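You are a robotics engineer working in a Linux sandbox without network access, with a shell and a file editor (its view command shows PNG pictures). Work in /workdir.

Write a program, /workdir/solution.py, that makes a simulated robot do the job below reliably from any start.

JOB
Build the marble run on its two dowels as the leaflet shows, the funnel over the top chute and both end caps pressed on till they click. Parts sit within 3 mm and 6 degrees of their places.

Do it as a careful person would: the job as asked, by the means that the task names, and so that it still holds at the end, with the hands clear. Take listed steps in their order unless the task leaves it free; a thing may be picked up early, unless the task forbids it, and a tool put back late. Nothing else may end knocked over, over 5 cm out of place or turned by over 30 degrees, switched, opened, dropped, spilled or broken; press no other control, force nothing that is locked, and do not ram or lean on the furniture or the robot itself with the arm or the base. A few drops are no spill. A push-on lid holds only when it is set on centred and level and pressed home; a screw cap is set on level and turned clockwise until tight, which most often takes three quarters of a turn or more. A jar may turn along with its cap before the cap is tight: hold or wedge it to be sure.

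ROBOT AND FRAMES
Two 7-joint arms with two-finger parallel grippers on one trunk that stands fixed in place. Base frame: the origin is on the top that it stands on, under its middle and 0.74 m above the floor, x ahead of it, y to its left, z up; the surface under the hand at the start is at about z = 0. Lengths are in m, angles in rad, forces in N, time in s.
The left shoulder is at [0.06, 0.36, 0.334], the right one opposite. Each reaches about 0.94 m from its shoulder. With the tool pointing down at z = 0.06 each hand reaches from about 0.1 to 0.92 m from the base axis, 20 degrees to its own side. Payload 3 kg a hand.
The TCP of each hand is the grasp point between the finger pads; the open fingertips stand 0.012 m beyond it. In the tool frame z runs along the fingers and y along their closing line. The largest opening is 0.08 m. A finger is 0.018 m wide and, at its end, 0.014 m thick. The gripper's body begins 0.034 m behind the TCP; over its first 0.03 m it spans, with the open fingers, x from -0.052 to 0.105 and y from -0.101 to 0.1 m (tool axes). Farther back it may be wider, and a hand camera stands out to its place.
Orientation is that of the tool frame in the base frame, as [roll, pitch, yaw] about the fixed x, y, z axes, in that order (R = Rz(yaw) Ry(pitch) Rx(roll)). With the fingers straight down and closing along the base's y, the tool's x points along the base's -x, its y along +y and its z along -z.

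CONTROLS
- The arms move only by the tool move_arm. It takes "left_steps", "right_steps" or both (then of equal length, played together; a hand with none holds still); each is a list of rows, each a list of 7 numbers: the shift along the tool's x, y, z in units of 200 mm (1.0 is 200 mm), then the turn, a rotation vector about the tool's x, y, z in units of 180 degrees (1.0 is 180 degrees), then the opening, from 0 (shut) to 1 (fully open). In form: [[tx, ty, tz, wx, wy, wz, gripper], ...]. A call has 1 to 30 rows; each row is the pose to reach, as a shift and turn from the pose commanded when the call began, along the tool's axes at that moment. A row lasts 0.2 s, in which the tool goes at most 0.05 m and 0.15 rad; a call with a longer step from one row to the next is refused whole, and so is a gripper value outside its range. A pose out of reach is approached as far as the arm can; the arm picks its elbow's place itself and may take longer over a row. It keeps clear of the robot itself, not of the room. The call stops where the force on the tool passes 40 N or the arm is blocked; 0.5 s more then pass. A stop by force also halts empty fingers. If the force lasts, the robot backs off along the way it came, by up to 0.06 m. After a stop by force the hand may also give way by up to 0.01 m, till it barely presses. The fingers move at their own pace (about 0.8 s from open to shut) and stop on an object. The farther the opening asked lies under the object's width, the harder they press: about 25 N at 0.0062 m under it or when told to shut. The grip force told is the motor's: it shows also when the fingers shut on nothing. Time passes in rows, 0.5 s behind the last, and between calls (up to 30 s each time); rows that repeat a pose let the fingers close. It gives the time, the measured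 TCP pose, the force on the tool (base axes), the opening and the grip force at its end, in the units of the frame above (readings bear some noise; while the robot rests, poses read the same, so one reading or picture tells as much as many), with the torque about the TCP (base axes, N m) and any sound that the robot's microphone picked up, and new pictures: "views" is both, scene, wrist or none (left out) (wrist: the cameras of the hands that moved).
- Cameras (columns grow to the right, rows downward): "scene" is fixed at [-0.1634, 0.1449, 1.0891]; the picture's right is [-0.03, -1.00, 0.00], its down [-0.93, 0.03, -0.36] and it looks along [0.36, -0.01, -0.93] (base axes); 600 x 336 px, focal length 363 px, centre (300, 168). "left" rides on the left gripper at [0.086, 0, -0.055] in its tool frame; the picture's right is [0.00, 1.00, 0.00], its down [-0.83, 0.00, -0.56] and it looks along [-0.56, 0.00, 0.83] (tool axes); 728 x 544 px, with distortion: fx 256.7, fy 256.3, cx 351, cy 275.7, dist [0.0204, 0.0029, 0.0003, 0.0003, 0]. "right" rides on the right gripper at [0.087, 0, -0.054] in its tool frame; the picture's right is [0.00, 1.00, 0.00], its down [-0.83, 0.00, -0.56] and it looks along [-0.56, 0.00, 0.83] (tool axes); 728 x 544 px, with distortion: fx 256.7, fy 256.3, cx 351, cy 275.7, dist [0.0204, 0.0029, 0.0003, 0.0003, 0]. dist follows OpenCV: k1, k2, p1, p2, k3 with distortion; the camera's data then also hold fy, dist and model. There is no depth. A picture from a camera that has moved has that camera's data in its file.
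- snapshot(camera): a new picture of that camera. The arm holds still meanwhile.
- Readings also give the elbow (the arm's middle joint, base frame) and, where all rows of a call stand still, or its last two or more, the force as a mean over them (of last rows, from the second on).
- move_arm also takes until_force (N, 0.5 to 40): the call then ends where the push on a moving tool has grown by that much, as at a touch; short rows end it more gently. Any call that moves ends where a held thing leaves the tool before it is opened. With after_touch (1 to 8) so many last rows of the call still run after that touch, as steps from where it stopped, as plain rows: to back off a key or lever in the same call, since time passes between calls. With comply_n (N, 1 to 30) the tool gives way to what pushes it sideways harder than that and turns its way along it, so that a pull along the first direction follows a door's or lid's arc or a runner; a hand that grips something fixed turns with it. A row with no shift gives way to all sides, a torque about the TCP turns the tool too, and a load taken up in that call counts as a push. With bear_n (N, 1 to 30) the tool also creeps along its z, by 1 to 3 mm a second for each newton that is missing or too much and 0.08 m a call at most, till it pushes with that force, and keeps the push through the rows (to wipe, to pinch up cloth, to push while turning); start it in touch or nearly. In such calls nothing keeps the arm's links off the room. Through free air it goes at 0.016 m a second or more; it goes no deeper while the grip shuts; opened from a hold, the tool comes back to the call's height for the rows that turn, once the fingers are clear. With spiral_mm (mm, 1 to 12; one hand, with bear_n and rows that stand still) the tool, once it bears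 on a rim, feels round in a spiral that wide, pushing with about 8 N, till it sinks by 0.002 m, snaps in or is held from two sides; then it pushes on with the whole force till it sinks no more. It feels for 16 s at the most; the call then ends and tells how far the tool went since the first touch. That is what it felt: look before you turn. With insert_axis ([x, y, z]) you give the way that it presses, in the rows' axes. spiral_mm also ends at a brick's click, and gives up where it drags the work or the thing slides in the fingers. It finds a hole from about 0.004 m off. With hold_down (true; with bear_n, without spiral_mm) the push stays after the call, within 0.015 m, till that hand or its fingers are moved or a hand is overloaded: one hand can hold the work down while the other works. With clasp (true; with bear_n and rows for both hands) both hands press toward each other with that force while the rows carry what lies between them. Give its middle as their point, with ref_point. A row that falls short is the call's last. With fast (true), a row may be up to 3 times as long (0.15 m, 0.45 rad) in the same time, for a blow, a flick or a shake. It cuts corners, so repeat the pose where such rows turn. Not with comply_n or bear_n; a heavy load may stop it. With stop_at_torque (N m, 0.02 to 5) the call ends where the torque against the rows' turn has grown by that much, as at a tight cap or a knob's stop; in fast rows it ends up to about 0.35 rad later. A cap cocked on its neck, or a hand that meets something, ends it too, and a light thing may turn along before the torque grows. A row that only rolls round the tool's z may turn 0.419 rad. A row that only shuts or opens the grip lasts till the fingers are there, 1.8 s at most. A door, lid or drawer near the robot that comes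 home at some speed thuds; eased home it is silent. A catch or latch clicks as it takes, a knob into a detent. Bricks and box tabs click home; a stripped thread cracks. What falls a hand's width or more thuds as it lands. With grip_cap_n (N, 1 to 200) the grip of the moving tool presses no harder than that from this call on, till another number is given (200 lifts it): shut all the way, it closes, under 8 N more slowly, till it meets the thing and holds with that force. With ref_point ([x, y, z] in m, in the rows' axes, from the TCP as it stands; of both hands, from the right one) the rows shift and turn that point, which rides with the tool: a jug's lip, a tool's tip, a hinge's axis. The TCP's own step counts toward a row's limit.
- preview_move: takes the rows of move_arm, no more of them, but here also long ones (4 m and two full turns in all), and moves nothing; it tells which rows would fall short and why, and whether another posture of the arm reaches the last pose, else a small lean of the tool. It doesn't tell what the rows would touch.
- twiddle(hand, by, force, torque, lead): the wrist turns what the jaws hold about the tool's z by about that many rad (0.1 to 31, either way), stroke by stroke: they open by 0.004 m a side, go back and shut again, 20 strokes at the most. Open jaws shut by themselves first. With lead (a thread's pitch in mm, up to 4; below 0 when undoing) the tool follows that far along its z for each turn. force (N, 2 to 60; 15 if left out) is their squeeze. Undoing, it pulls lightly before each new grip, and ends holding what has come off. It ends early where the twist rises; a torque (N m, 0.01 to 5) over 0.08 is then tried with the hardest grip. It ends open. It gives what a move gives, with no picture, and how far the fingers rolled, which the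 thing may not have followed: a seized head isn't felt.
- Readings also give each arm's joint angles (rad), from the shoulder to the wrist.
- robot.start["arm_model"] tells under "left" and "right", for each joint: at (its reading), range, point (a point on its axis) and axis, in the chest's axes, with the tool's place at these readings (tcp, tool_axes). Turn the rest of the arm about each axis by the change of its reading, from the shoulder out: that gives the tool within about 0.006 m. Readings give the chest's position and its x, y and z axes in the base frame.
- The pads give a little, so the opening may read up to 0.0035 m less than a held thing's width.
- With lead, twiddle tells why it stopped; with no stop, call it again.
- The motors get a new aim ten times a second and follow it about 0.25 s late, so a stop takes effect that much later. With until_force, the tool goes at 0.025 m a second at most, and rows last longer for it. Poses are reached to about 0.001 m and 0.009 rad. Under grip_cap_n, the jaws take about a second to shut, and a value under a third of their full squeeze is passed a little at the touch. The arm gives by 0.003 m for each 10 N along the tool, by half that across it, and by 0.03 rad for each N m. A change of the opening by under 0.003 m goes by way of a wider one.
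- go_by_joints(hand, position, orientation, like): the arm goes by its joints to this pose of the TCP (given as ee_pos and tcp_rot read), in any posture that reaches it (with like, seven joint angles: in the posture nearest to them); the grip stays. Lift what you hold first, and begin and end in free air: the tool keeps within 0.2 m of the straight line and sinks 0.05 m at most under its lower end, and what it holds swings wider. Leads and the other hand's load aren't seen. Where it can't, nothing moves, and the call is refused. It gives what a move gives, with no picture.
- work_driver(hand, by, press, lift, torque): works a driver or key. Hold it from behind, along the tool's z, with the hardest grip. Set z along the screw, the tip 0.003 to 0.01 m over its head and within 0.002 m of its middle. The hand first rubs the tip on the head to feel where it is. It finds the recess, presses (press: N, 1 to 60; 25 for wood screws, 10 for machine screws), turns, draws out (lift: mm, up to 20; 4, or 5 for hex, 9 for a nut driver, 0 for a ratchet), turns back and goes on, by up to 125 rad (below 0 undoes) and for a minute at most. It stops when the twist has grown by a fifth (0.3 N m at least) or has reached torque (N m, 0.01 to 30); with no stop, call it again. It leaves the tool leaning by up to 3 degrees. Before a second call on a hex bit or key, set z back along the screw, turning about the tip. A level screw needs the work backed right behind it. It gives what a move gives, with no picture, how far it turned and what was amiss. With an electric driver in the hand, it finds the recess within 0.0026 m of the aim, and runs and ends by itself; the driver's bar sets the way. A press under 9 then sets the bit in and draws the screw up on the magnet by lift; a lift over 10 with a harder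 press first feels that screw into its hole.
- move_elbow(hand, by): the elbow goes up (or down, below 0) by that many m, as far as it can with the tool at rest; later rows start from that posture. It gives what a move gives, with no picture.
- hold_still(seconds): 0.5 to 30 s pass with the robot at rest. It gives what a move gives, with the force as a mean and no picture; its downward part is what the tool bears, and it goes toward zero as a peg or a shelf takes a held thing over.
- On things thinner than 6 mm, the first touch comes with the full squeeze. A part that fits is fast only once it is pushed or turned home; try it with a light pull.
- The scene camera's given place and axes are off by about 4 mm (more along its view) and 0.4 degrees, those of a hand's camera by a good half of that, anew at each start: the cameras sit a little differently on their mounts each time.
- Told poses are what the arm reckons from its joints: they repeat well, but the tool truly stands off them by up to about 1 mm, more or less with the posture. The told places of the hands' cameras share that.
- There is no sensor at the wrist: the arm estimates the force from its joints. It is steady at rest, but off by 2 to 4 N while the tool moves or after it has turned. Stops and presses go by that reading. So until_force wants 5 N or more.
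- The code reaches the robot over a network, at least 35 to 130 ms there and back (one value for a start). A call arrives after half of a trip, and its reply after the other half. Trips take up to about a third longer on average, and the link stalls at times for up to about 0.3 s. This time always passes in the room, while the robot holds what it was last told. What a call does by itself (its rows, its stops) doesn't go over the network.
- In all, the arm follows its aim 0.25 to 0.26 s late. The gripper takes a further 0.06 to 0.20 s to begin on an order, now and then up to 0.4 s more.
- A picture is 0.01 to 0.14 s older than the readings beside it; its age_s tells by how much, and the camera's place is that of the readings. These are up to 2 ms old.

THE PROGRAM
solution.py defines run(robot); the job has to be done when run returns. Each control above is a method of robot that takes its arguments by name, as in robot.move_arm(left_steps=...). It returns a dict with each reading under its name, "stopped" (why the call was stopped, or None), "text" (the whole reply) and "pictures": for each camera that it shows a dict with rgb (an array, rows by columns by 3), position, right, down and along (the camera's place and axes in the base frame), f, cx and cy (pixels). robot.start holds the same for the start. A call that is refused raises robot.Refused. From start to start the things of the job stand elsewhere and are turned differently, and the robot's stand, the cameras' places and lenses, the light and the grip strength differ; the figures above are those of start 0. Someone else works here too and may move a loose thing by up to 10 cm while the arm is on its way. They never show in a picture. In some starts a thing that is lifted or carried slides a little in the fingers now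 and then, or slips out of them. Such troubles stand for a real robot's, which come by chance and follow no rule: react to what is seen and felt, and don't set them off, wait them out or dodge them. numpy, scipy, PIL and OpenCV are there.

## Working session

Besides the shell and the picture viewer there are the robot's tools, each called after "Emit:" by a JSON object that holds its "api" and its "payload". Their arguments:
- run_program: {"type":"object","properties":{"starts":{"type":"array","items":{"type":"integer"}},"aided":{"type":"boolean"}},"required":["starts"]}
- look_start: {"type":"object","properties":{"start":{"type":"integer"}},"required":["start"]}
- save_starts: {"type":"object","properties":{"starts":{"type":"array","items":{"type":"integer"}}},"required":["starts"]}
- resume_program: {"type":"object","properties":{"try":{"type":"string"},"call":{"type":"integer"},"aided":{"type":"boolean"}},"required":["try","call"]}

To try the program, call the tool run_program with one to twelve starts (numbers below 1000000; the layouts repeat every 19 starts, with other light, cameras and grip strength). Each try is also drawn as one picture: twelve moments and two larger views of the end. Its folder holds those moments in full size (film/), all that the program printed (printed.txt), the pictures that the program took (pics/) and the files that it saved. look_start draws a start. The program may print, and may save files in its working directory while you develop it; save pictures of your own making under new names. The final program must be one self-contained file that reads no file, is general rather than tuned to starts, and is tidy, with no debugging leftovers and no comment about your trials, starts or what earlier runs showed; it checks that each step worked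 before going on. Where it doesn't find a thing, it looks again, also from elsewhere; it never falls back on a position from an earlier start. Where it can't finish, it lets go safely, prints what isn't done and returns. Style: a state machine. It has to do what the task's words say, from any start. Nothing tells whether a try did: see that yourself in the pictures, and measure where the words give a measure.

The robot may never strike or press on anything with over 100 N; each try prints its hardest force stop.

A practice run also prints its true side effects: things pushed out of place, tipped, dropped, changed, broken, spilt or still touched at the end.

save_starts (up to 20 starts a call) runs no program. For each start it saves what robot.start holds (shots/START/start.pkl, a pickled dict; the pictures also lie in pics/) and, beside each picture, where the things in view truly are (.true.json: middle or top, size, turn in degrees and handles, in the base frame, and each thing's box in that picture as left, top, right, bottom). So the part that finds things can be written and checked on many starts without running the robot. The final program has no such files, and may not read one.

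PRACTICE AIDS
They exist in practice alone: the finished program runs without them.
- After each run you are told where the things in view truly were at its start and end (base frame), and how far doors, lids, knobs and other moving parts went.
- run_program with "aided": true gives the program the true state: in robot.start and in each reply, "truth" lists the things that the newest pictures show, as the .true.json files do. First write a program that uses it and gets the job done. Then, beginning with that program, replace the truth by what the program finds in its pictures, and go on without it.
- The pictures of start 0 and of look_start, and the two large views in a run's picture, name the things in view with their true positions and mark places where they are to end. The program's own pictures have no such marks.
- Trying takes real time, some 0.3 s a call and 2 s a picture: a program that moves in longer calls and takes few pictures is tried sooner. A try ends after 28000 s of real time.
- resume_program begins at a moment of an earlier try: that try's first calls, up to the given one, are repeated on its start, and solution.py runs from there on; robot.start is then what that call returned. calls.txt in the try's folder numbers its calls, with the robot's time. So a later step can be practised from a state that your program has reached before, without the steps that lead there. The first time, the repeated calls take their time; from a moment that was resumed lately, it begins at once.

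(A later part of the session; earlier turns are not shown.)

```bash
cd /workdir/dev; cat src/30_shapes.py src/40_views.py src/50_calibrate.py
```

```text
# ------------------------------------------------------------------ the kit's shapes

def segment(a, b, step):
    """Points along a straight edge, each followed by its direction."""
    a, b = np.asarray(a, float), np.asarray(b, float)
    count = int(norm(b - a) / step) + 1
    return np.hstack([a + (np.arange(count)[:, None] + 0.5) / count * (b - a), np.tile(unit(b - a), (count, 1))])


def circle(x, z, radius, step):
    angle = np.linspace(0, 2 * np.pi, max(12, int(2 * np.pi * radius / step)), endpoint=False)
    out = np.c_[np.cos(angle), np.sin(angle), 0 * angle]
    return np.hstack([[x, 0, z] + radius * out, np.cross(Z, out)])


class Solid:
    """An outline in the xz plane (mm), drawn out over a span of y or else spun round the upright at x."""
    CELL = 0.15 * MM

    def __init__(self, outline, span=None, x=0):
        self.corners, self.x = np.array(outline) * MM, x * MM
        self.span = span and np.array(span) * MM
        self.origin = self.corners.min(0) - 3 * self.CELL
        cells = np.round((self.corners - self.origin) / self.CELL).astype(np.int32)
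        filled = cv2.fillPoly(np.zeros(cells.max(0)[::-1] + 3, np.uint8), [cells], 1)
        self.mask = cv2.erode(filled, None).T > 0

    def contains(self, points):
        x, y, z = np.moveaxis(points, -1, 0)
        flat = (np.hypot(x - self.x, y) if self.span is None else x, z)
        inside = self.mask[tuple(np.clip((f - o) / self.CELL + 0.5, 0, n - 1).astype(int)
                                 for f, o, n in zip(flat, self.origin, self.mask.shape))]
        return inside if self.span is None else inside & (y > self.span[0] + 1e-4) & (y < self.span[1] - 1e-4)

    def sides(self):
        return zip(self.corners, np.roll(self.corners, -1, 0))

    def creases(self, step):
        if self.span is None:
            return [circle(self.x, z, r, step) for r, z in self.corners if r > 0]
        near, far = self.span
        return [segment(*ends, step) for (u, v), (s, t) in self.sides()
                for ends in (([u, near, v], [s, near, t]), ([u, far, v], [s, far, t]), ([u, near, v], [u, far, v]))]

    def hatching(self, step):
        """Lines that cover the faces swept by the outline."""
        outline = np.vstack([segment([u, 0, v], [s, 0, t], step) for (u, v), (s, t) in self.sides()])[:, [0, 2]]
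        return [circle(self.x, z, u, step) if self.span is None else segment(*([u, y, z] for y in self.span), step)
                for u, z in outline]

    def silhouette(self, eye, step):
        """Where the round faces turn away from an eye."""
        lines, out = [], eye - self.x * X
        for (r, z), (s, t) in self.sides() if self.span is None else ():
            cosine = (r + (s - r) / (t - z) * (eye[2] - z)) / norm(out[:2]) if t > z else 1
            if abs(cosine) < 0.95:
                for angle in heading(out) + np.arccos(cosine) * np.array([1, -1]):
                    side = np.array([np.cos(angle), np.sin(angle), 0])
                    lines.append(segment([self.x, 0, z] + r * side, [self.x, 0, t] + s * side, step))
        return lines


class Shape:
    """A rigid part of the kit, made of solids and of marks: the rims of its holes.

    Its rests tell which of its directions can point up on the table, and from how many degrees off it tips there."""

    def __init__(self, name, colour, solids, marks=(), step=2 * MM, rests=((Z, 2), (X, 30))):
        self.name, self.colour, self.solids, self.rests = name, colour, solids, rests
        self.creases = np.vstack([edge for solid in solids for edge in solid.creases(step)] + list(marks))
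        self.low, self.high = self.creases[:, :3].min(0), self.creases[:, :3].max(0)
        self.middle = (self.low + self.high) / 2
        self.round = len(solids) == 1
        self.skin = np.vstack([line[:, :3] for solid in solids for line in solid.creases(MM) + solid.hatching(2 * MM)])
        self.tree = cKDTree(self.skin)
        spray = np.random.default_rng(0).uniform(self.low, self.high, (6000, 3))
        self.body = spray[self.contains(spray)][:300]

    def contains(self, points):
        return np.any([solid.contains(points) for solid in self.solids], 0)

    def hides(self, points, eye):
        """Which points the shape hides from an eye, both given in its own frame."""
        way = unit(eye - points)
        near, far = np.sort([(corner - points) / (way + 1e-9) for corner in (self.low, self.high)], 0)
        near = np.maximum(near.max(1), 0)
        hidden = near < far.min(1)
        rays = points[hidden, None] + (near[hidden, None] + np.arange(1, 60) * MM)[..., None] * way[hidden, None]
        hidden[hidden] = self.contains(rays.astype(np.float32)).any(1)
        return hidden

    def edges(self, eye):
        edges = np.vstack([self.creases] + [line for s in self.solids for line in s.silhouette(eye, 2 * MM)])
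        broadside = norm(np.cross(edges[:, 3:], unit(eye - edges[:, :3])))
        edges = edges[1.4 * broadside > np.arange(len(edges)) * 0.618 % 1]      # fewer where they are foreshortened
        return edges[~self.hides(edges[:, :3], eye)]


def rectangle(u0, u1, z0, z1):
    return [(u0, z0), (u1, z0), (u1, z1), (u0, z1)]


def tube(length):
    return Solid(rectangle(4.3, 10, 0, length))


def dowel(x, tip):
    return Solid([(0, 18), (4, 18), (4, tip - 3), (2, tip), (0, tip)], x=x)


def slot_rim(z):
    corners = np.array([(214.5, -4.5, z), (225.5, -4.5, z), (225.5, 4.5, z), (214.5, 4.5, z)]) * MM
    return [segment(a, b, MM) for a, b in zip(corners, np.roll(corners, 1, 0))]


# Each part's origin lies at the foot of the hole that goes over a dowel; x points to its other end.
SPAN = 220 * MM
BASE = Shape("base", "wood", [Solid(rectangle(-30, 250, 0, 18), (-55, 55)), dowel(0, 246), dowel(220, 192)],
             [circle(192 * MM, 18 * MM, 15.75 * MM, 2 * MM)], 5 * MM)
WALL = [(13, 0), (180, -23.6), (207, -23.6), (207, -3.6), (180, -3.6), (13, 20)]
CHUTE = Shape("chute", "wood", [Solid(rectangle(-13, 13, 0, 14), (-14, 14)),
                                Solid(rectangle(207, 233, -24, -10), (-14, 14)),
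                                Solid(WALL, (-14, -10.4)), Solid(WALL, (10.4, 14)),
                                Solid([(13, 0), (180, -23.6), (180, -20.2), (13, 3.5)], (-10.4, 10.4))],
              [circle(0, 14 * MM, 4.5 * MM, MM), *slot_rim(-10)], 4 * MM,
              rests=((Z + 0.116 * X, 44), (Y, 27), (-Y, 27), (-Z - 0.116 * X, 0)))
FUNNEL = Shape("funnel", "teal", [tube(30), Solid(rectangle(9, 34, 13, 19), (-2, 2)),
                                  Solid([(10.5, 11), (12, 11), (12, 18), (26, 38), (24.5, 38), (10.5, 18)], x=46)],
               rests=((Z - 0.25 * X, 26), (0.37 * X + Y, 24), (0.37 * X - Y, 24), (0.27 * X - Z, 0)))
CUP = Shape("cup", "blue", [Solid([(0, 0), (14.6, 0), (15, 18), (13.3, 18), (13.3, 1.6), (0, 1.6)])],
            rests=((Z, 40), (X, 15), (-Z, 0)))
CAP = Shape("end cap", "red", [Solid(rectangle(0, 14, 0, 13))], [circle(0, 0, 4 * MM, MM)], rests=CUP.rests)
SHORT = Shape("short spacer", "yellow", [tube(24)])
MEDIUM = Shape("medium spacer", "white", [tube(48)])
LONG = Shape("long spacer", "green", [tube(72)])


@dataclass(eq=False)
class Part:
    shape: Shape
    pose: np.ndarray
    score: float = 0.0          # how well the pictures bear it out, 0 to 1
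    hinge: np.ndarray = None    # the frame, within its own, in which it is nudged

    def __post_init__(self):
        self.hinge = pose(self.shape.middle) if self.hinge is None else self.hinge

    @property
    def middle(self):
        return apply(self.pose, self.shape.middle)

    @property
    def skin(self):
        return apply(self.pose, self.shape.skin)

    def nudged(self, twist, score=0.0):
        return Part(self.shape, nudged(self.pose @ self.hinge, twist) @ inverse(self.hinge), score, self.hinge)


# ------------------------------------------------------------------ pictures

# Hue (degrees) and saturation ranges once the picture is balanced on the table's grey.
COLOURS = {"red": (-15, 11, 0.3, 1), "wood": (16, 46, 0.19, 0.56), "yellow": (37, 56, 0.52, 1),
           "green": (108, 149, 0.24, 1), "teal": (153, 188, 0.26, 1), "blue": (205, 234, 0.25, 1),
           "white": (10, 90, 0.03, 0.22)}


def sample(image, pixels):
    """Image values at a 2-D array of pixel positions; 0 outside the image."""
    return cv2.remap(image, pixels.astype(np.float32), None, cv2.INTER_LINEAR).astype(np.float32)


class View:
    """One picture of a hand camera, with the place it was taken from."""
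    FINGER = np.array([(x * w, y, z) for x in (-1, 1) for w, y, z in
                       ((10, 1.5, 13), (10, 16, 13), (12, 1.5, -40), (12, 30, -40))]) * MM

    def __init__(self, picture, arm):
        self.arm, self.tool = arm, arm.pose
        axes = np.transpose([picture["right"], picture["down"], picture["along"]])
        self.told = pose(picture["position"], turn(rotvec(axes)))
        self.focal = np.array([picture["f"], picture.get("fy", picture["f"])])
        self.centre = np.array([picture["cx"], picture["cy"]])
        self.lens = np.array(picture.get("dist", np.zeros(5)))
        self.rgb = np.ascontiguousarray(picture["rgb"], np.uint8)
        self.clear = np.zeros(self.rgb.shape[:2], np.uint8)     # where the hand isn't in the way
        self.width = arm.width
        self.mask_hand()

    def mask_hand(self):
        palm = self.project(apply(self.tool, np.array([13, 0, -33]) * MM))
        self.clear[4:int(palm[1]), 4:-4] = 1
        for side in (1, -1):
            corners = self.project(apply(self.tool, (self.FINGER + self.width / 2 * Y) * [1, side, 1]))
            cv2.fillConvexPoly(self.clear, cv2.convexHull(corners.astype(np.int32)), 0)

    def without(self, parts):
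        """The view with some parts masked."""
        view, rest = copy.copy(self), np.ones_like(self.clear)
        rest[self.pixels_of(np.vstack([part.skin for part in parts]))] = 0
        view.clear = self.clear * cv2.erode(rest, None, iterations=4)
        return view

    @property
    def camera(self):
        return self.told @ self.arm.mount

    @cached_property
    def colours(self):
        """For each pixel, one bit for each of the kit's colours."""
        table = self.project(np.mgrid[0.1:0.52:0.005, -0.3:0.7:0.005, :1].T[0])
        some = sample(self.rgb, table)[sample(self.clear, table) > 0] + 1
        grey = np.median(self.rgb[-30:, ::6], (0, 1)) + 1
        for tolerance in (0.2, 0.12, 0.08):
            alike = np.ptp(np.log(some / grey), axis=1) < tolerance
            grey = np.median(some[alike], 0) if alike.sum() > 100 else grey
        balanced = cv2.GaussianBlur(self.rgb / grey.astype(np.float32), None, 0.7)
        hue, saturation, value = cv2.split(cv2.cvtColor(balanced, cv2.COLOR_RGB2HSV))
        hue[hue > 300] -= 360
        return sum(((hue > h0) & (hue < h1) & (saturation > s0) & (saturation <= s1) & (value > 0.15))
                   .astype(np.uint8) << bit for bit, (h0, h1, s0, s1) in enumerate(COLOURS.values()))

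    def coloured(self, *names):
        return np.float32(self.colours & sum(1 << list(COLOURS).index(name) for name in names) > 0)

    @cached_property
    def grain(self):
        """The doubled direction of edges as vectors, finely and coarsely blurred."""
        root = cv2.GaussianBlur(np.sqrt(self.rgb + np.float32(4)), None, 0.7)
        dx, dy = cv2.Scharr(root, -1, 1, 0) / 32, cv2.Scharr(root, -1, 0, 1) / 32
        xx, xy, yy = (np.einsum("ijk,ijk->ij", a, b) for a, b in ((dx, dx), (dx, dy), (dy, dy)))
        vectors = cv2.merge([xx - yy, 2 * xy]) / (xx + yy + 0.5 ** 2)[..., None]
        return (128 + 127 * np.dstack([cv2.GaussianBlur(vectors, None, s) for s in (1, 3)])).astype(np.uint8)

    def bend(self, x, y):
        k1, k2, p1, p2, k3 = self.lens.tolist()
        r2 = np.minimum(x * x + y * y, 9)
        gain = 1 + r2 * (k1 + r2 * (k2 + r2 * k3)) + 2 * (p1 * y + p2 * x)
        return np.stack([x * gain + p2 * r2, y * gain + p1 * r2], -1)

    def project(self, points):
        x, y, z = np.moveaxis(apply(inverse(self.camera).astype(points.dtype), points), -1, 0)
        z = np.maximum(z, 1e-3)
        pixels = self.bend(x / z, y / z) * self.focal.astype(points.dtype) + self.centre.astype(points.dtype)
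        return np.clip(pixels, -3000, 3000)

    def pixels_of(self, points):
        """The nearest rows and columns within the picture."""
        return tuple(np.clip(self.project(points)[:, ::-1] + 0.5, 0, np.array(self.clear.shape) - 1).astype(int).T)

    def rays(self, pixels):
        """Directions in the camera's frame."""
        flat = bent = (pixels - self.centre) / self.focal
        for _ in range(8):
            flat = flat + bent - self.bend(*flat.T)
        return unit(np.c_[flat, np.ones(len(flat))])

    def sees(self, points, others=()):
        """Which points are in the picture and hidden neither by the hand nor by some parts."""
        seen = sample(self.clear, self.project(points)[None])[0] > 0 if len(points) else np.zeros(0, bool)
        for other in others:
            back = inverse(other.pose)
            seen[seen] = ~other.shape.hides(apply(back, points[seen]), apply(back, self.camera[:3, 3]))
        return seen

    def edges(self, part, others, frame):
        """The edges of a part that should show in this picture, in some frame."""
        edges, T = part.shape.edges(apply(inverse(part.pose), self.camera[:3, 3])), inverse(frame) @ part.pose
        edges = edges[self.sees(apply(part.pose, edges[:, :3]), [other for other in others if other is not part])]
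        return np.hstack([apply(T, edges[:, :3]), edges[:, 3:] @ T[:3, :3].T])

    def trace(self, T, edges):
        """Pixels of edges at a pose, and the directions across them."""
        pixels = self.project(apply(T, edges[:, :3]))
        along = unit(self.project(apply(T, edges[:, :3] + 1e-4 * edges[:, 3:])) - pixels)
        return pixels, along[:, ::-1] * [1, -1]

    def find_edges(self, pixels, across, reach):
        """How far off the nearest clear edge lies from each pixel, and how clear it is (0 to 1)."""
        offsets = np.arange(-2 * reach - 2, 2 * reach + 2.1, 0.5)
        lines = pixels[:, None] + offsets[:, None] * across[:, None]
        along = across[:, None, ::-1] * [1, -1]
        strips = [np.sqrt(sample(self.rgb, lines + s * along) + 4) for s in (-1, 0, 1)]
        slope = norm(ndimage.gaussian_filter1d(sum(strips) * (2 / 3), 1.2, axis=1, order=1))
        askew = norm(ndimage.gaussian_filter1d((strips[2] - strips[0]) / 2, 1.2, axis=1))
        clarity = (slope ** 2 / (slope ** 2 + 9 * askew ** 2 + 0.3 ** 2))[:, 1:-1]
        peak = (slope[:, 1:-1] > slope[:, :-2]) & (slope[:, 1:-1] >= slope[:, 2:])
        merit = peak * clarity * slope[:, 1:-1] ** 0.3 * np.exp(-0.5 * (offsets[1:-1] / reach) ** 2)
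        rows, best = np.arange(len(pixels)), merit.argmax(1)
        a, b, c = (slope[rows, best + k] for k in range(3))
        fine = np.clip(0.25 * (c - a) / np.maximum(2 * b - a - c, 1e-6), -0.25, 0.25)
        return offsets[best + 1] + fine, (peak * clarity)[rows, best]


def leeway(shift, swing):
    """How far a pose may be off along (mm) and about (degrees) its own axes."""
    return np.r_[np.broadcast_to(shift, 3) * MM, np.broadcast_to(swing, 3) * DEG] + 1e-6


def edge_equations(view, T, edges, reach):
    """For each edge: its motion in the picture per twist of the part, its offset and its clarity."""
    pixels, across = view.trace(T, edges)
    points = edges[:, :3]
    rate = np.transpose([np.sum((view.project(apply(T, points + 1e-4 * axis)) - pixels) * across, 1) / 1e-4
                         for axis in (X, Y, Z)])
    return np.c_[rate, np.cross(points, rate), np.transpose(view.find_edges(pixels, across, reach))]


def robust_step(rates, offsets, clarity, reach, spread, gone):
    """The step that best meets edge equations, given the prior spread and the way gone so far."""
    step = np.zeros(len(spread))
    for scale in np.geomspace(reach, max(0.3 * reach, 0.6), 5):
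        weighted = rates.T * clarity / (1 + ((offsets - rates @ step) / scale) ** 2) ** 2
        step = np.linalg.solve(weighted @ rates + np.diag(spread ** -2), weighted @ offsets - gone / spread ** 2)
    return step


def fit(part, views, spread, others=(), riders=(), reaches=(4, 2.5, 1.5, 1.5)):
    """The part, moved so that its edges, and those of the parts that ride on it, lie on edges in the pictures."""
    gone, score = np.zeros(6), 0.0
    riding = [(view, view.edges(rider, [part, *riders, *others], part.pose @ part.hinge))
              for view in views for rider in riders]
    for count, reach in enumerate(reaches):
        T = nudged(part.pose @ part.hinge, gone)
        if count % 2 == 0:
            seen = [(view, view.edges(part.nudged(gone), [*riders, *others], T)) for view in views]
        rows = [edge_equations(view, T, edges, reach) for view, edges in seen + riding if len(edges) > 8]
        if not rows:
            return Part(part.shape, part.pose)
        rows = np.vstack(rows)
        rates, offsets, clarity = rows[:, :6], rows[:, 6], rows[:, 7]
        step = robust_step(rates, offsets, clarity, reach, spread, gone)
        gone += step
        score = np.mean(clarity * np.exp(-0.5 * (offsets - rates @ step) ** 2))
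    return part.nudged(gone, score)


def best_views(part, views, count=4):
    """The views that show most of a part, from nearest."""
    body = apply(part.pose, part.shape.body[:40])
    merit = [view.sees(body).mean() ** 2 / norm(view.camera[:3, 3] - part.middle) for view in views]
    return [views[i] for i in np.argsort(merit)[::-1][:count] if merit[i] > 0]


def search(part, views, spread, others=(), tries=150):
    """The part, moved to where colours and edge directions suit it best, by ever finer random trials."""
    random, clues = np.random.default_rng(1), []
    frame, body = part.pose @ part.hinge, apply(inverse(part.hinge), part.shape.body[:50])
    for view in views:
        edges = random.permutation(view.edges(part, others, frame))[:160]
        if len(edges) > 8:
            angle = 2 * heading(view.trace(frame, edges)[1])
            clues.append((view, np.vstack([body, edges[:, :3]]).astype(np.float32),
                          np.tile(np.c_[np.cos(angle), np.sin(angle)], 2), view.coloured(part.shape.colour)))
    elite = np.zeros((1, 6))
    for scale in (1, 0.5, 0.25, 0.12, 0.06):
        twists = np.vstack([elite, random.choice(elite, tries) + random.normal(0, scale * spread, (tries, 6))])
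        R, t = np.float32(frame[:3, :3] @ turn(twists[:, 3:])), np.float32(apply(frame, twists[:, :3]))
        merit = -0.002 * np.sum((twists / spread) ** 2, 1)
        for view, points, directions, coloured in clues:
            pixels = view.project(points @ R.transpose(0, 2, 1) + t[:, None])
            clear = sample(view.clear, pixels)
            agreement = np.einsum("hnk,nk->hn", sample(view.grain, pixels[:, 50:]) / 128 - 1, directions)
            merit += np.mean(agreement * clear[:, 50:], 1) / len(clues)
            if part.shape.colour != "wood":
                merit += np.mean((sample(coloured, pixels[:, :50]) - 0.7) * clear[:, :50], 1) / len(clues)
        elite = twists[np.argsort(-merit)[:8]]
    return part.nudged(elite[0])


# ------------------------------------------------------------------ camera mounts

FINGERTIP_OUTLINE = np.array([(9, 1, 9.3), (9, 9.2, 9.3), (9, 9.2, -5.2), (-9, 9, -5.2), (-9, 1, -5.2)]) * MM


def match_features(views):
    """Rows of two view numbers and the two rays along which they see the same spot."""
    finder, matcher, found = cv2.SIFT_create(1500, contrastThreshold=0.015), cv2.BFMatcher(), []
    for view in views:
        spots, looks = finder.detectAndCompute(cv2.cvtColor(view.rgb, cv2.COLOR_RGB2GRAY),
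                                               cv2.erode(view.clear, None, iterations=8))
        found.append((view.rays(cv2.KeyPoint_convert(spots) - 0.25), looks))
    return np.array([(i, j, *found[i][0][best.queryIdx], *found[j][0][best.trainIdx])
                     for i, j in itertools.combinations(range(len(views)), 2)
                     for best, second in matcher.knnMatch(found[i][1], found[j][1], k=2)
                     if best.distance < 0.75 * second.distance])


def ray_misses(views, matches):
    """By how many pixels the matched rays miss each other."""
    first, second = np.array([view.camera for view in views])[matches[:, :2].astype(int).T]
    base_line = second[:, :3, 3] - first[:, :3, 3]
    a = np.einsum("nij,nj->ni", first[:, :3, :3], matches[:, 2:5])
    b = np.einsum("nij,nj->ni", second[:, :3, :3], matches[:, 5:8])
    across_a, across_b = np.cross(base_line, a), np.cross(base_line, b)
    return views[0].focal[0] * np.sum(across_a * b, 1) / np.hypot(norm(across_a), norm(across_b))


def calibrate(arm, views):
    """Set the camera's mount so that rays to one spot meet and the black fingertips show where they are."""
    matches = match_features(views)
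    matches = matches[np.abs(ray_misses(views, matches)) < 12]
    still = copy.copy(views[0])
    still.rgb = np.mean([view.rgb for view in views], 0).astype(np.uint8)
    corners = [(FINGERTIP_OUTLINE + still.width / 2 * Y) * [1, side, 1] for side in (1, -1)]
    edges = np.vstack([segment(a, b, 0.6 * MM)[2:-2] for line in corners for a, b in zip(line, line[1:])])

    def misses(twist):
        arm.mount = nudged(np.eye(4), twist)
        moved = np.sum((still.project(apply(still.tool, edges[:, :3])) - pixels) * across, 1)
        return np.r_[0.5 * ray_misses(views, matches), clarity * (moved - offsets), 0.2 * twist / leeway(3, 0.3)]

    twist = np.zeros(6)
    for reach in (9, 5, 2.5, 1.5):
        pixels, across = still.trace(still.tool, edges)
        offsets, clarity = still.find_edges(pixels, across, reach)
        twist = least_squares(misses, twist, loss="cauchy", f_scale=reach / 3, x_scale=1e-3).x
        arm.mount = nudged(np.eye(4), twist)
```

```bash
cd /workdir/dev; cat src/60_find.py src/70_room.py
```

```text
# ------------------------------------------------------------------ finding the parts

class Sheet:
    """A grid on a stack of parallel planes, onto which pictures are laid."""
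    CELL = 2 * MM

    def __init__(self, frame, size):
        self.frame, blocks = frame, (np.array(size) / self.CELL / 8).astype(int)
        self.size = tuple(8 * blocks)
        self.knots = np.dstack(np.meshgrid(*[(8 * np.arange(n) + 3.5) * self.CELL for n in blocks], [0]))

    def lay(self, views, images, depth):
        """Each view's image on one plane, with weights that tell where it shows it well."""
        knots = apply(self.frame, self.knots + depth * Z).astype(np.float32)
        for view, image in zip(views, images):
            facing = unit(view.camera[:3, 3] - knots) @ self.frame[:3, 2]
            pixels = cv2.resize(view.project(knots), self.size)
            weight = cv2.resize(np.clip(4 * (facing - 0.45), 0, 1).astype(np.float32), self.size)
            yield sample(image, pixels), weight * cv2.remap(view.clear, pixels, None, cv2.INTER_NEAREST)

    def vote(self, layers):
        """The weighted mean of laid images, marked down where few views show the place."""
        total, count = 0, 0.3
        for image, weight in layers:
            total, count = total + image * weight, count + weight
        return total / np.maximum(count, 2)

    def points(self, rows, columns, depths):
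        return apply(self.frame, np.c_[columns * self.CELL, rows * self.CELL, depths + 0 * rows])

    def peaks(self, score, depths, least, count, apart=11):
        rows, columns = np.nonzero((score >= cv2.dilate(score, np.ones((apart, apart)))) & (score > least))
        best = np.argsort(-score[rows, columns])[:count]
        return self.points(rows, columns, np.broadcast_to(depths, score.shape)[rows, columns])[best]


TABLE = Sheet(pose([0, -0.5, 0]), (0.75, 1.35))


def ring_kernel(inner, outer):
    ticks = np.arange(-int(outer / Sheet.CELL), int(outer / Sheet.CELL) + 1) * Sheet.CELL
    radius = np.hypot(*np.meshgrid(ticks, ticks))
    return ((radius >= inner) & (radius <= outer)).astype(np.uint8)


def ring_mean(image, inner, outer):
    kernel = ring_kernel(inner, outer)
    return cv2.filter2D(image, -1, kernel / kernel.sum())


def best_depths(depths, rate):
    """For each cell of a sheet, the best rating over its planes and the depth that has it."""
    best = where = np.float32(-1)
    for depth in depths:
        rating = rate(depth)
        best, where = np.maximum(best, rating), np.where(rating > best, np.float32(depth), where)
    return best, where


def pairs_apart(points, distance):
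    return [(a, b) for a, b in itertools.permutations(points, 2) if abs(norm(b - a) - distance) < 6 * MM]


def guess_base(views):
    """Dowels are the only upright lines that look like wood or spacers from all sides."""
    wood = [view.coloured("wood", "yellow", "green") for view in views]
    score = np.mean([TABLE.vote(TABLE.lay(views, wood, z * MM)) for z in range(50, 190, 22)], 0)
    feet = TABLE.peaks(ring_mean(score, 0, 3 * MM) - 0.7 * ring_mean(score, 10 * MM, 20 * MM), 0.0, 0.15, 6)
    return [Part(BASE, pose(a, turn(heading(b - a) * Z))) for a, b in pairs_apart(feet, SPAN)]


def find_holes(views, heights, colour=None):
    """Dark holes with a light rim, of one colour or of any."""
    images = [cv2.merge([grey, grey * cv2.dilate(view.coloured(colour), None) if colour else grey])
              for view in views for grey in [view.rgb.mean(2, dtype=np.float32)]]

    def holes(image):
        rim = cv2.erode(image[..., 1], ring_kernel(7 * MM, 9 * MM))
        return np.clip(1 - (image[..., 0] + 1) / (rim + 1), 0, 0.5)

    score, heights = best_depths(np.array(heights) * MM, lambda z: cv2.blur(
        TABLE.vote((holes(image), weight) for image, weight in TABLE.lay(views, images, z)), (3, 3)))
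    return TABLE.peaks(score, heights, 0.06, 12)


def guess_chutes(views):
    """A chute shows as two holes in wood, a known distance apart."""
    guesses, fall = [], np.arctan2(24 * MM, SPAN)
    for a, b in pairs_apart(find_holes(views, range(10, 80, 4), "wood"), SPAN / np.cos(fall)):
        tilt = -np.arcsin(unit(b - a)[2]) - fall
        guesses.append(Part(CHUTE, pose(a, turn(heading(b - a) * Z) @ turn(tilt * Y)) @ pose(-14 * MM * Z)))
    return guesses


def spots_of_colour(shape, views):
    """Places where all views show a part's colour, and less of it round about."""
    height, inner, outer = (24, 20, 34) if shape is FUNNEL else (12, 9, 20)
    score = TABLE.vote(TABLE.lay(views, [view.coloured(shape.colour) for view in views], height * MM))
    score = ring_mean(score, 0, inner * MM) - ring_mean(score, outer * MM, (outer + 12) * MM)
    return TABLE.peaks(score, 0.0, 0.2, 12, 15)


def resting(shape, spot, rotation):
    """A part with its middle over a spot and its lowest point on the table."""
    T = pose(spot - rotation @ shape.middle, rotation)
    return Part(shape, shifted(T, -lowest(T, shape.creases[:, :3]) * Z))


def settled(part):
    """A part, tipped into the nearest of its rests on the table."""
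    R = part.pose[:3, :3]
    spin = turn(heading(R[2]) * Z * part.shape.round)
    up = max((R @ spin @ unit(up) for up, _ in part.shape.rests), key=lambda up: up[2])
    return resting(part.shape, part.middle, raising(up) @ R)


def loose_leeway(part, height=2):
    """How far a part that rests on something may be off the pose known for it."""
    upness = np.abs(part.pose[2, :3])
    shift = 3 + (height - 3) * upness ** 2
    if not part.shape.round:
        return leeway(shift, (0, 0, 1) if part.shape is BASE else (2, 1.5, 2) if part.shape is CHUTE else 5)
    return leeway(shift, (0.5, 0.5, 0) if upness[2] > 0.99 else (3 + 3 * upness) * [1, 1, 0])


def find_upright(shape, views):
    if shape in (BASE, CHUTE):
        return guess_base(views) if shape is BASE else guess_chutes(views)
    if shape is not FUNNEL:
        spots = find_holes(views, (48, 52)) if shape is MEDIUM else spots_of_colour(shape, views)
        return [resting(shape, spot, np.eye(3)) for spot in spots]
    guesses = [resting(shape, spot - 15 * MM * R[:, 0], R) for spot in spots_of_colour(shape, views)[:2]
               for R in turn(np.arange(8)[:, None] * 45 * DEG * Z) @ turn(10 * DEG * Y)]
    return [search(guess, best_views(guess, views), leeway(5, (5, 7, 18))) for guess in guesses]


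def find_lying(shape, views):
    if not shape.round:
        return []
    guesses = [resting(shape, spot, R) for spot in spots_of_colour(shape, views)[:6]
               for R in turn(np.arange(8 if shape in (CUP, CAP) else 4)[:, None] * 45 * DEG * Z) @ turn(90 * DEG * Y)]
    spread = leeway((2, 4, 0.25 * shape.high[2] / MM), (20, 0, 0))
    return [search(guess, best_views(guess, views), spread) for guess in guesses]


def colour_share(part, views, others):
    """How much of a part has its colour in a typical view."""
    body = apply(part.pose, part.shape.body[:80])
    shares = [sample(view.coloured(part.shape.colour), view.project(body)[None])[0][view.sees(body, others)]
              for view in views]
    return np.median([share.mean() for share in shares if len(share) > 10] or [0])


def rated(part, views, spread, others=()):
    """The fitted part, with a score that counts its colour too."""
    part = fit(part, views, spread, others)
    if part.shape.colour != "wood":
        part.score *= min(1, colour_share(part, views, others) / (0.4 if part.shape is MEDIUM else 0.75))
    return part


def refound(part, views, spread, others):
    """The part as it shows near the pose known for it."""
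    return best_of(rated(guess, views, spread, others) for guess in (part, search(part, views, spread, others)))


def in_fingers(shape, held, view):
    """A held part as a picture shows it: where it was in the fingers, unless it has clearly slid."""
    tool = inverse(held)
    part = Part(shape, view.tool @ held, hinge=pose(tool[:3, 3], turn((heading(tool[:3, 1]) - 90 * DEG) * Z)))
    spin = 0 if shape.round else 0.7 if shape is CHUTE else 5
    firm = fit(part, [view], leeway((1.2 if shape is CHUTE else 4, 0.7, 4), (0.3, 0.15 if shape.round else 1, spin)))
    slide = leeway((4, 0.5, 4), (0.7, 6, spin))
    starts = [search(part, [view], slide * [scale, 1, scale, 1, scale, 1], tries=300) for scale in (0.7, 1.5, 3)]
    spread = slide * [1, 1, 1, 1, 0.5, 1]
    slid = best_of(fit(start, [view], spread) for start in [part, *starts])
    for twist in np.random.default_rng(2).normal(0, 0.6 * slide, (10, 6)):
        slid = best_of([slid, fit(slid.nudged(twist * [1, 0, 1, 0, 1, shape is FUNNEL]), [view], spread, reaches=(7, 4, 2.5, 1.5))])
    return slid if slid.score > firm.score + 0.04 else firm


def best_of(parts):
    return max(parts, key=lambda part: part.score)


def overlap(a, b):
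    gaps = cKDTree(apply(a.pose, a.shape.body)).query(apply(b.pose, b.shape.body))[0]
    return np.mean(gaps < 5 * MM) > 0.15


def find(shape, count, views, known=(), doubted=()):
    """Up to `count` parts of one shape that aren't among those known; those doubted before count for less."""
    candidates = []
    for propose in (find_upright, find_lying):
        for guess in propose(shape, views):
            part = rated(guess, best_views(guess, views, 6), loose_leeway(guess))
            part.score *= 0.7 ** sum(other.shape is shape and norm(other.middle - part.middle) < 8 * MM for other in doubted)
            candidates.append(part)
        found = []
        for part in sorted(candidates, key=lambda part: -part.score):
            if part.score > SEEN and not any(overlap(part, other) for other in [*known, *found]):
                found.append(part)
        if len(found) >= count and found[count - 1].score > SURE:
            break
    return found[:count]


SEEN, FAIR, SURE = 0.2, 0.3, 0.55


# ------------------------------------------------------------------ what is in the way

SLOPE = Sheet(pose([0.4, -0.5, 0], turn(-60 * DEG * Y)), (0.31, 1.35))      # leaflets lean like this
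LEAFLET_HEIGHT = 0.267
MAST_PLATE = Part(Shape("mast plate", None, [Solid(rectangle(-90, 73, 88, 108), (-26, 26))]), np.eye(4))


def agreement(sheet, views, greys, depth):
    """How well the pictures' patterns match on one plane: near 1 where a surface lies in it."""
    total = squares = count = 0
    for image, weight in sheet.lay(views, greys, depth):
        image -= cv2.blur(image, (5, 5))
        image *= weight / np.sqrt(cv2.blur(image * image, (7, 7)) + 0.15 ** 2)
        total, squares, count = total + image, squares + image * image, count + weight
    return cv2.blur((total * total - squares) / np.maximum(count * (count - 1), 9), (5, 5))


def matching_depths(sheet, views, depths):
    greys = [cv2.GaussianBlur(np.sqrt(view.rgb.mean(2, dtype=np.float32)), None, 0.7) for view in views]
    return best_depths(depths, lambda depth: agreement(sheet, views, greys, depth))


def map_clutter(views):
    """Points on the low things on the table."""
    score, heights = matching_depths(TABLE, views, np.arange(0, 90, 3) * MM)
    rows, columns = np.nonzero(score > 0.35)
    points, outdone = TABLE.points(rows, columns, heights[rows, columns]), 0
    for view in views:      # a match is a ghost if its pixels match better elsewhere
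        pixels, best = view.pixels_of(points), np.zeros(view.clear.shape, np.float32)
        np.maximum.at(best, pixels, score[rows, columns])
        outdone += view.clear[pixels] * ((0.8 * cv2.dilate(best, None)[pixels] > score[rows, columns]) - 0.5)
    points = points[(outdone < 0) & (points[:, 2] > 7 * MM)]
    return points[cKDTree(points).query_ball_point(points, 7 * MM, return_length=True) > 6]


def map_leaflets(views):
    """Points on each leaflet: a large patch of pattern on a leaning plane."""
    score, depths = matching_depths(SLOPE, views, np.arange(0, -170, -3) * MM)
    matched, leaflets = score > 0.35, []
    matched[:, :8] = False
    while matched.sum() > 800:
        values, counts = np.unique(depths[matched], return_counts=True)
        flush = matched & (np.abs(depths - values[counts.argmax()]) < 13 * MM)
        patches, count = ndimage.label(ndimage.binary_dilation(flush, iterations=3))
        for rows, columns in (np.nonzero(flush & (patches == patch + 1)) for patch in range(count)):
            if len(rows) > 500 and columns.std() > 12:
                plane = np.polyfit(rows, depths[rows, columns], 1)
                rows, columns = np.mgrid[rows.min() + 3:rows.max() - 2, :200].reshape(2, -1)
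                points = SLOPE.points(rows, columns, np.polyval(plane, rows))
                leaflets.append(points[points[:, 2] < LEAFLET_HEIGHT])
        matched &= ~flush
    return leaflets


def apart_from(points, parts):
    """The points that belong to none of some parts."""
    return points[cKDTree(np.vstack([part.skin for part in parts])).query(points)[0] > 9 * MM]


def ball(radius, count=500):
    """Points spread evenly over a sphere."""
    z, angle = np.linspace(-1, 1, count), 2.4 * np.arange(count)
    return radius * np.c_[np.sqrt(1 - z * z) * np.cos(angle), np.sqrt(1 - z * z) * np.sin(angle), z]


LINK_SKIN = ball(LINK_RADIUS - 4 * MM, 260)[:150]       # the lower half


@cache
def robot_points(arms, parked):
    """Points on what a hand must keep clear of: the mast, both arms' feet and the parked arm, if any."""
    points = [MAST_PLATE.skin, box_skin((-250, -20, 900), (15, 20, 900), 2), circle(0, 0.06, 0.052, MM)[:, :3]]
    points += [arm.chain.shoulder * [1, 1, 0] + circle(0, z, radius, MM)[:, :3]
               for arm in arms for z, radius in ((0.15, 0.082), (0.4, 0.065))]
    if parked:
        links = parked.chain.links(parked.chain.solve(parked.way_to_park()[-1][None])[0])[0]
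        points += [middle + ball(LINK_RADIUS) for middle in links]
    return np.vstack(points)


class Relief:
    """Everything in the way as a height map, so that a pose that is clear can be reached from above."""
    CELL, CORNER, SHAPE = 2 * MM, np.array([-0.1, -0.6]), (450, 800)
    MARGINS = np.array([0, 2, 4, 6, 10, 14, 20, 28]) * MM

    def __init__(self, points, base):
        self.middle = base.middle
        heights = np.zeros(self.SHAPE, np.float32)
        np.maximum.at(heights, self.cells(points), points[:, 2])
        back, left = self.cells(base.middle + [0.315, 0.8, 0])      # the window sill and the side wall
        heights[back:] = heights[:, left:] = 2
        self.grown = np.dstack([cv2.dilate(heights, ring_kernel(0, m + MM)) for m in self.MARGINS])

    def open_spots(self, footprint, count=3):
        """Places between the robot and the base that leave most room round a footprint."""
        spots = self.middle * [1, 1, 0] + np.mgrid[-0.24:-0.115:0.01, -0.25:0.25:0.01, :1].reshape(3, -1).T
        low, high = (cv2.distanceTransform(np.uint8(self.grown[..., 0] < z), cv2.DIST_L2, 5)
                     [self.cells(spots[:, None] + footprint)].min(1) * self.CELL for z in (3 * MM, 35 * MM))
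        merit, best = np.minimum(low, 0.04) + 0.2 * np.minimum(high, 0.13) - 0.02 * norm(spots - self.middle), []
        merit[(low < 8 * MM) | (spots[:, 0] < 0.12)] = -np.inf
        while len(best) < count and merit.max() > -np.inf:
            best.append(spots[merit.argmax()])
            merit[norm(spots - best[-1]) < 0.05] = -np.inf
        return best

    def cells(self, points):
        cells = np.clip(np.rint((points[..., :2] - self.CORNER) / self.CELL), 0, np.array(self.SHAPE) - 1)
        return tuple(np.moveaxis(cells.astype(int), -1, 0))

    def clearance(self, points, sideways=False):
        """The widest margin that points keep from everything, or only to their sides; below 0 if they touch."""
        clear = (points[:, 2:] > self.grown[self.cells(points)] + (-1.5 * MM if sideways else self.MARGINS)).all(0)
        return self.MARGINS[clear].max(initial=-2 * MM)
```

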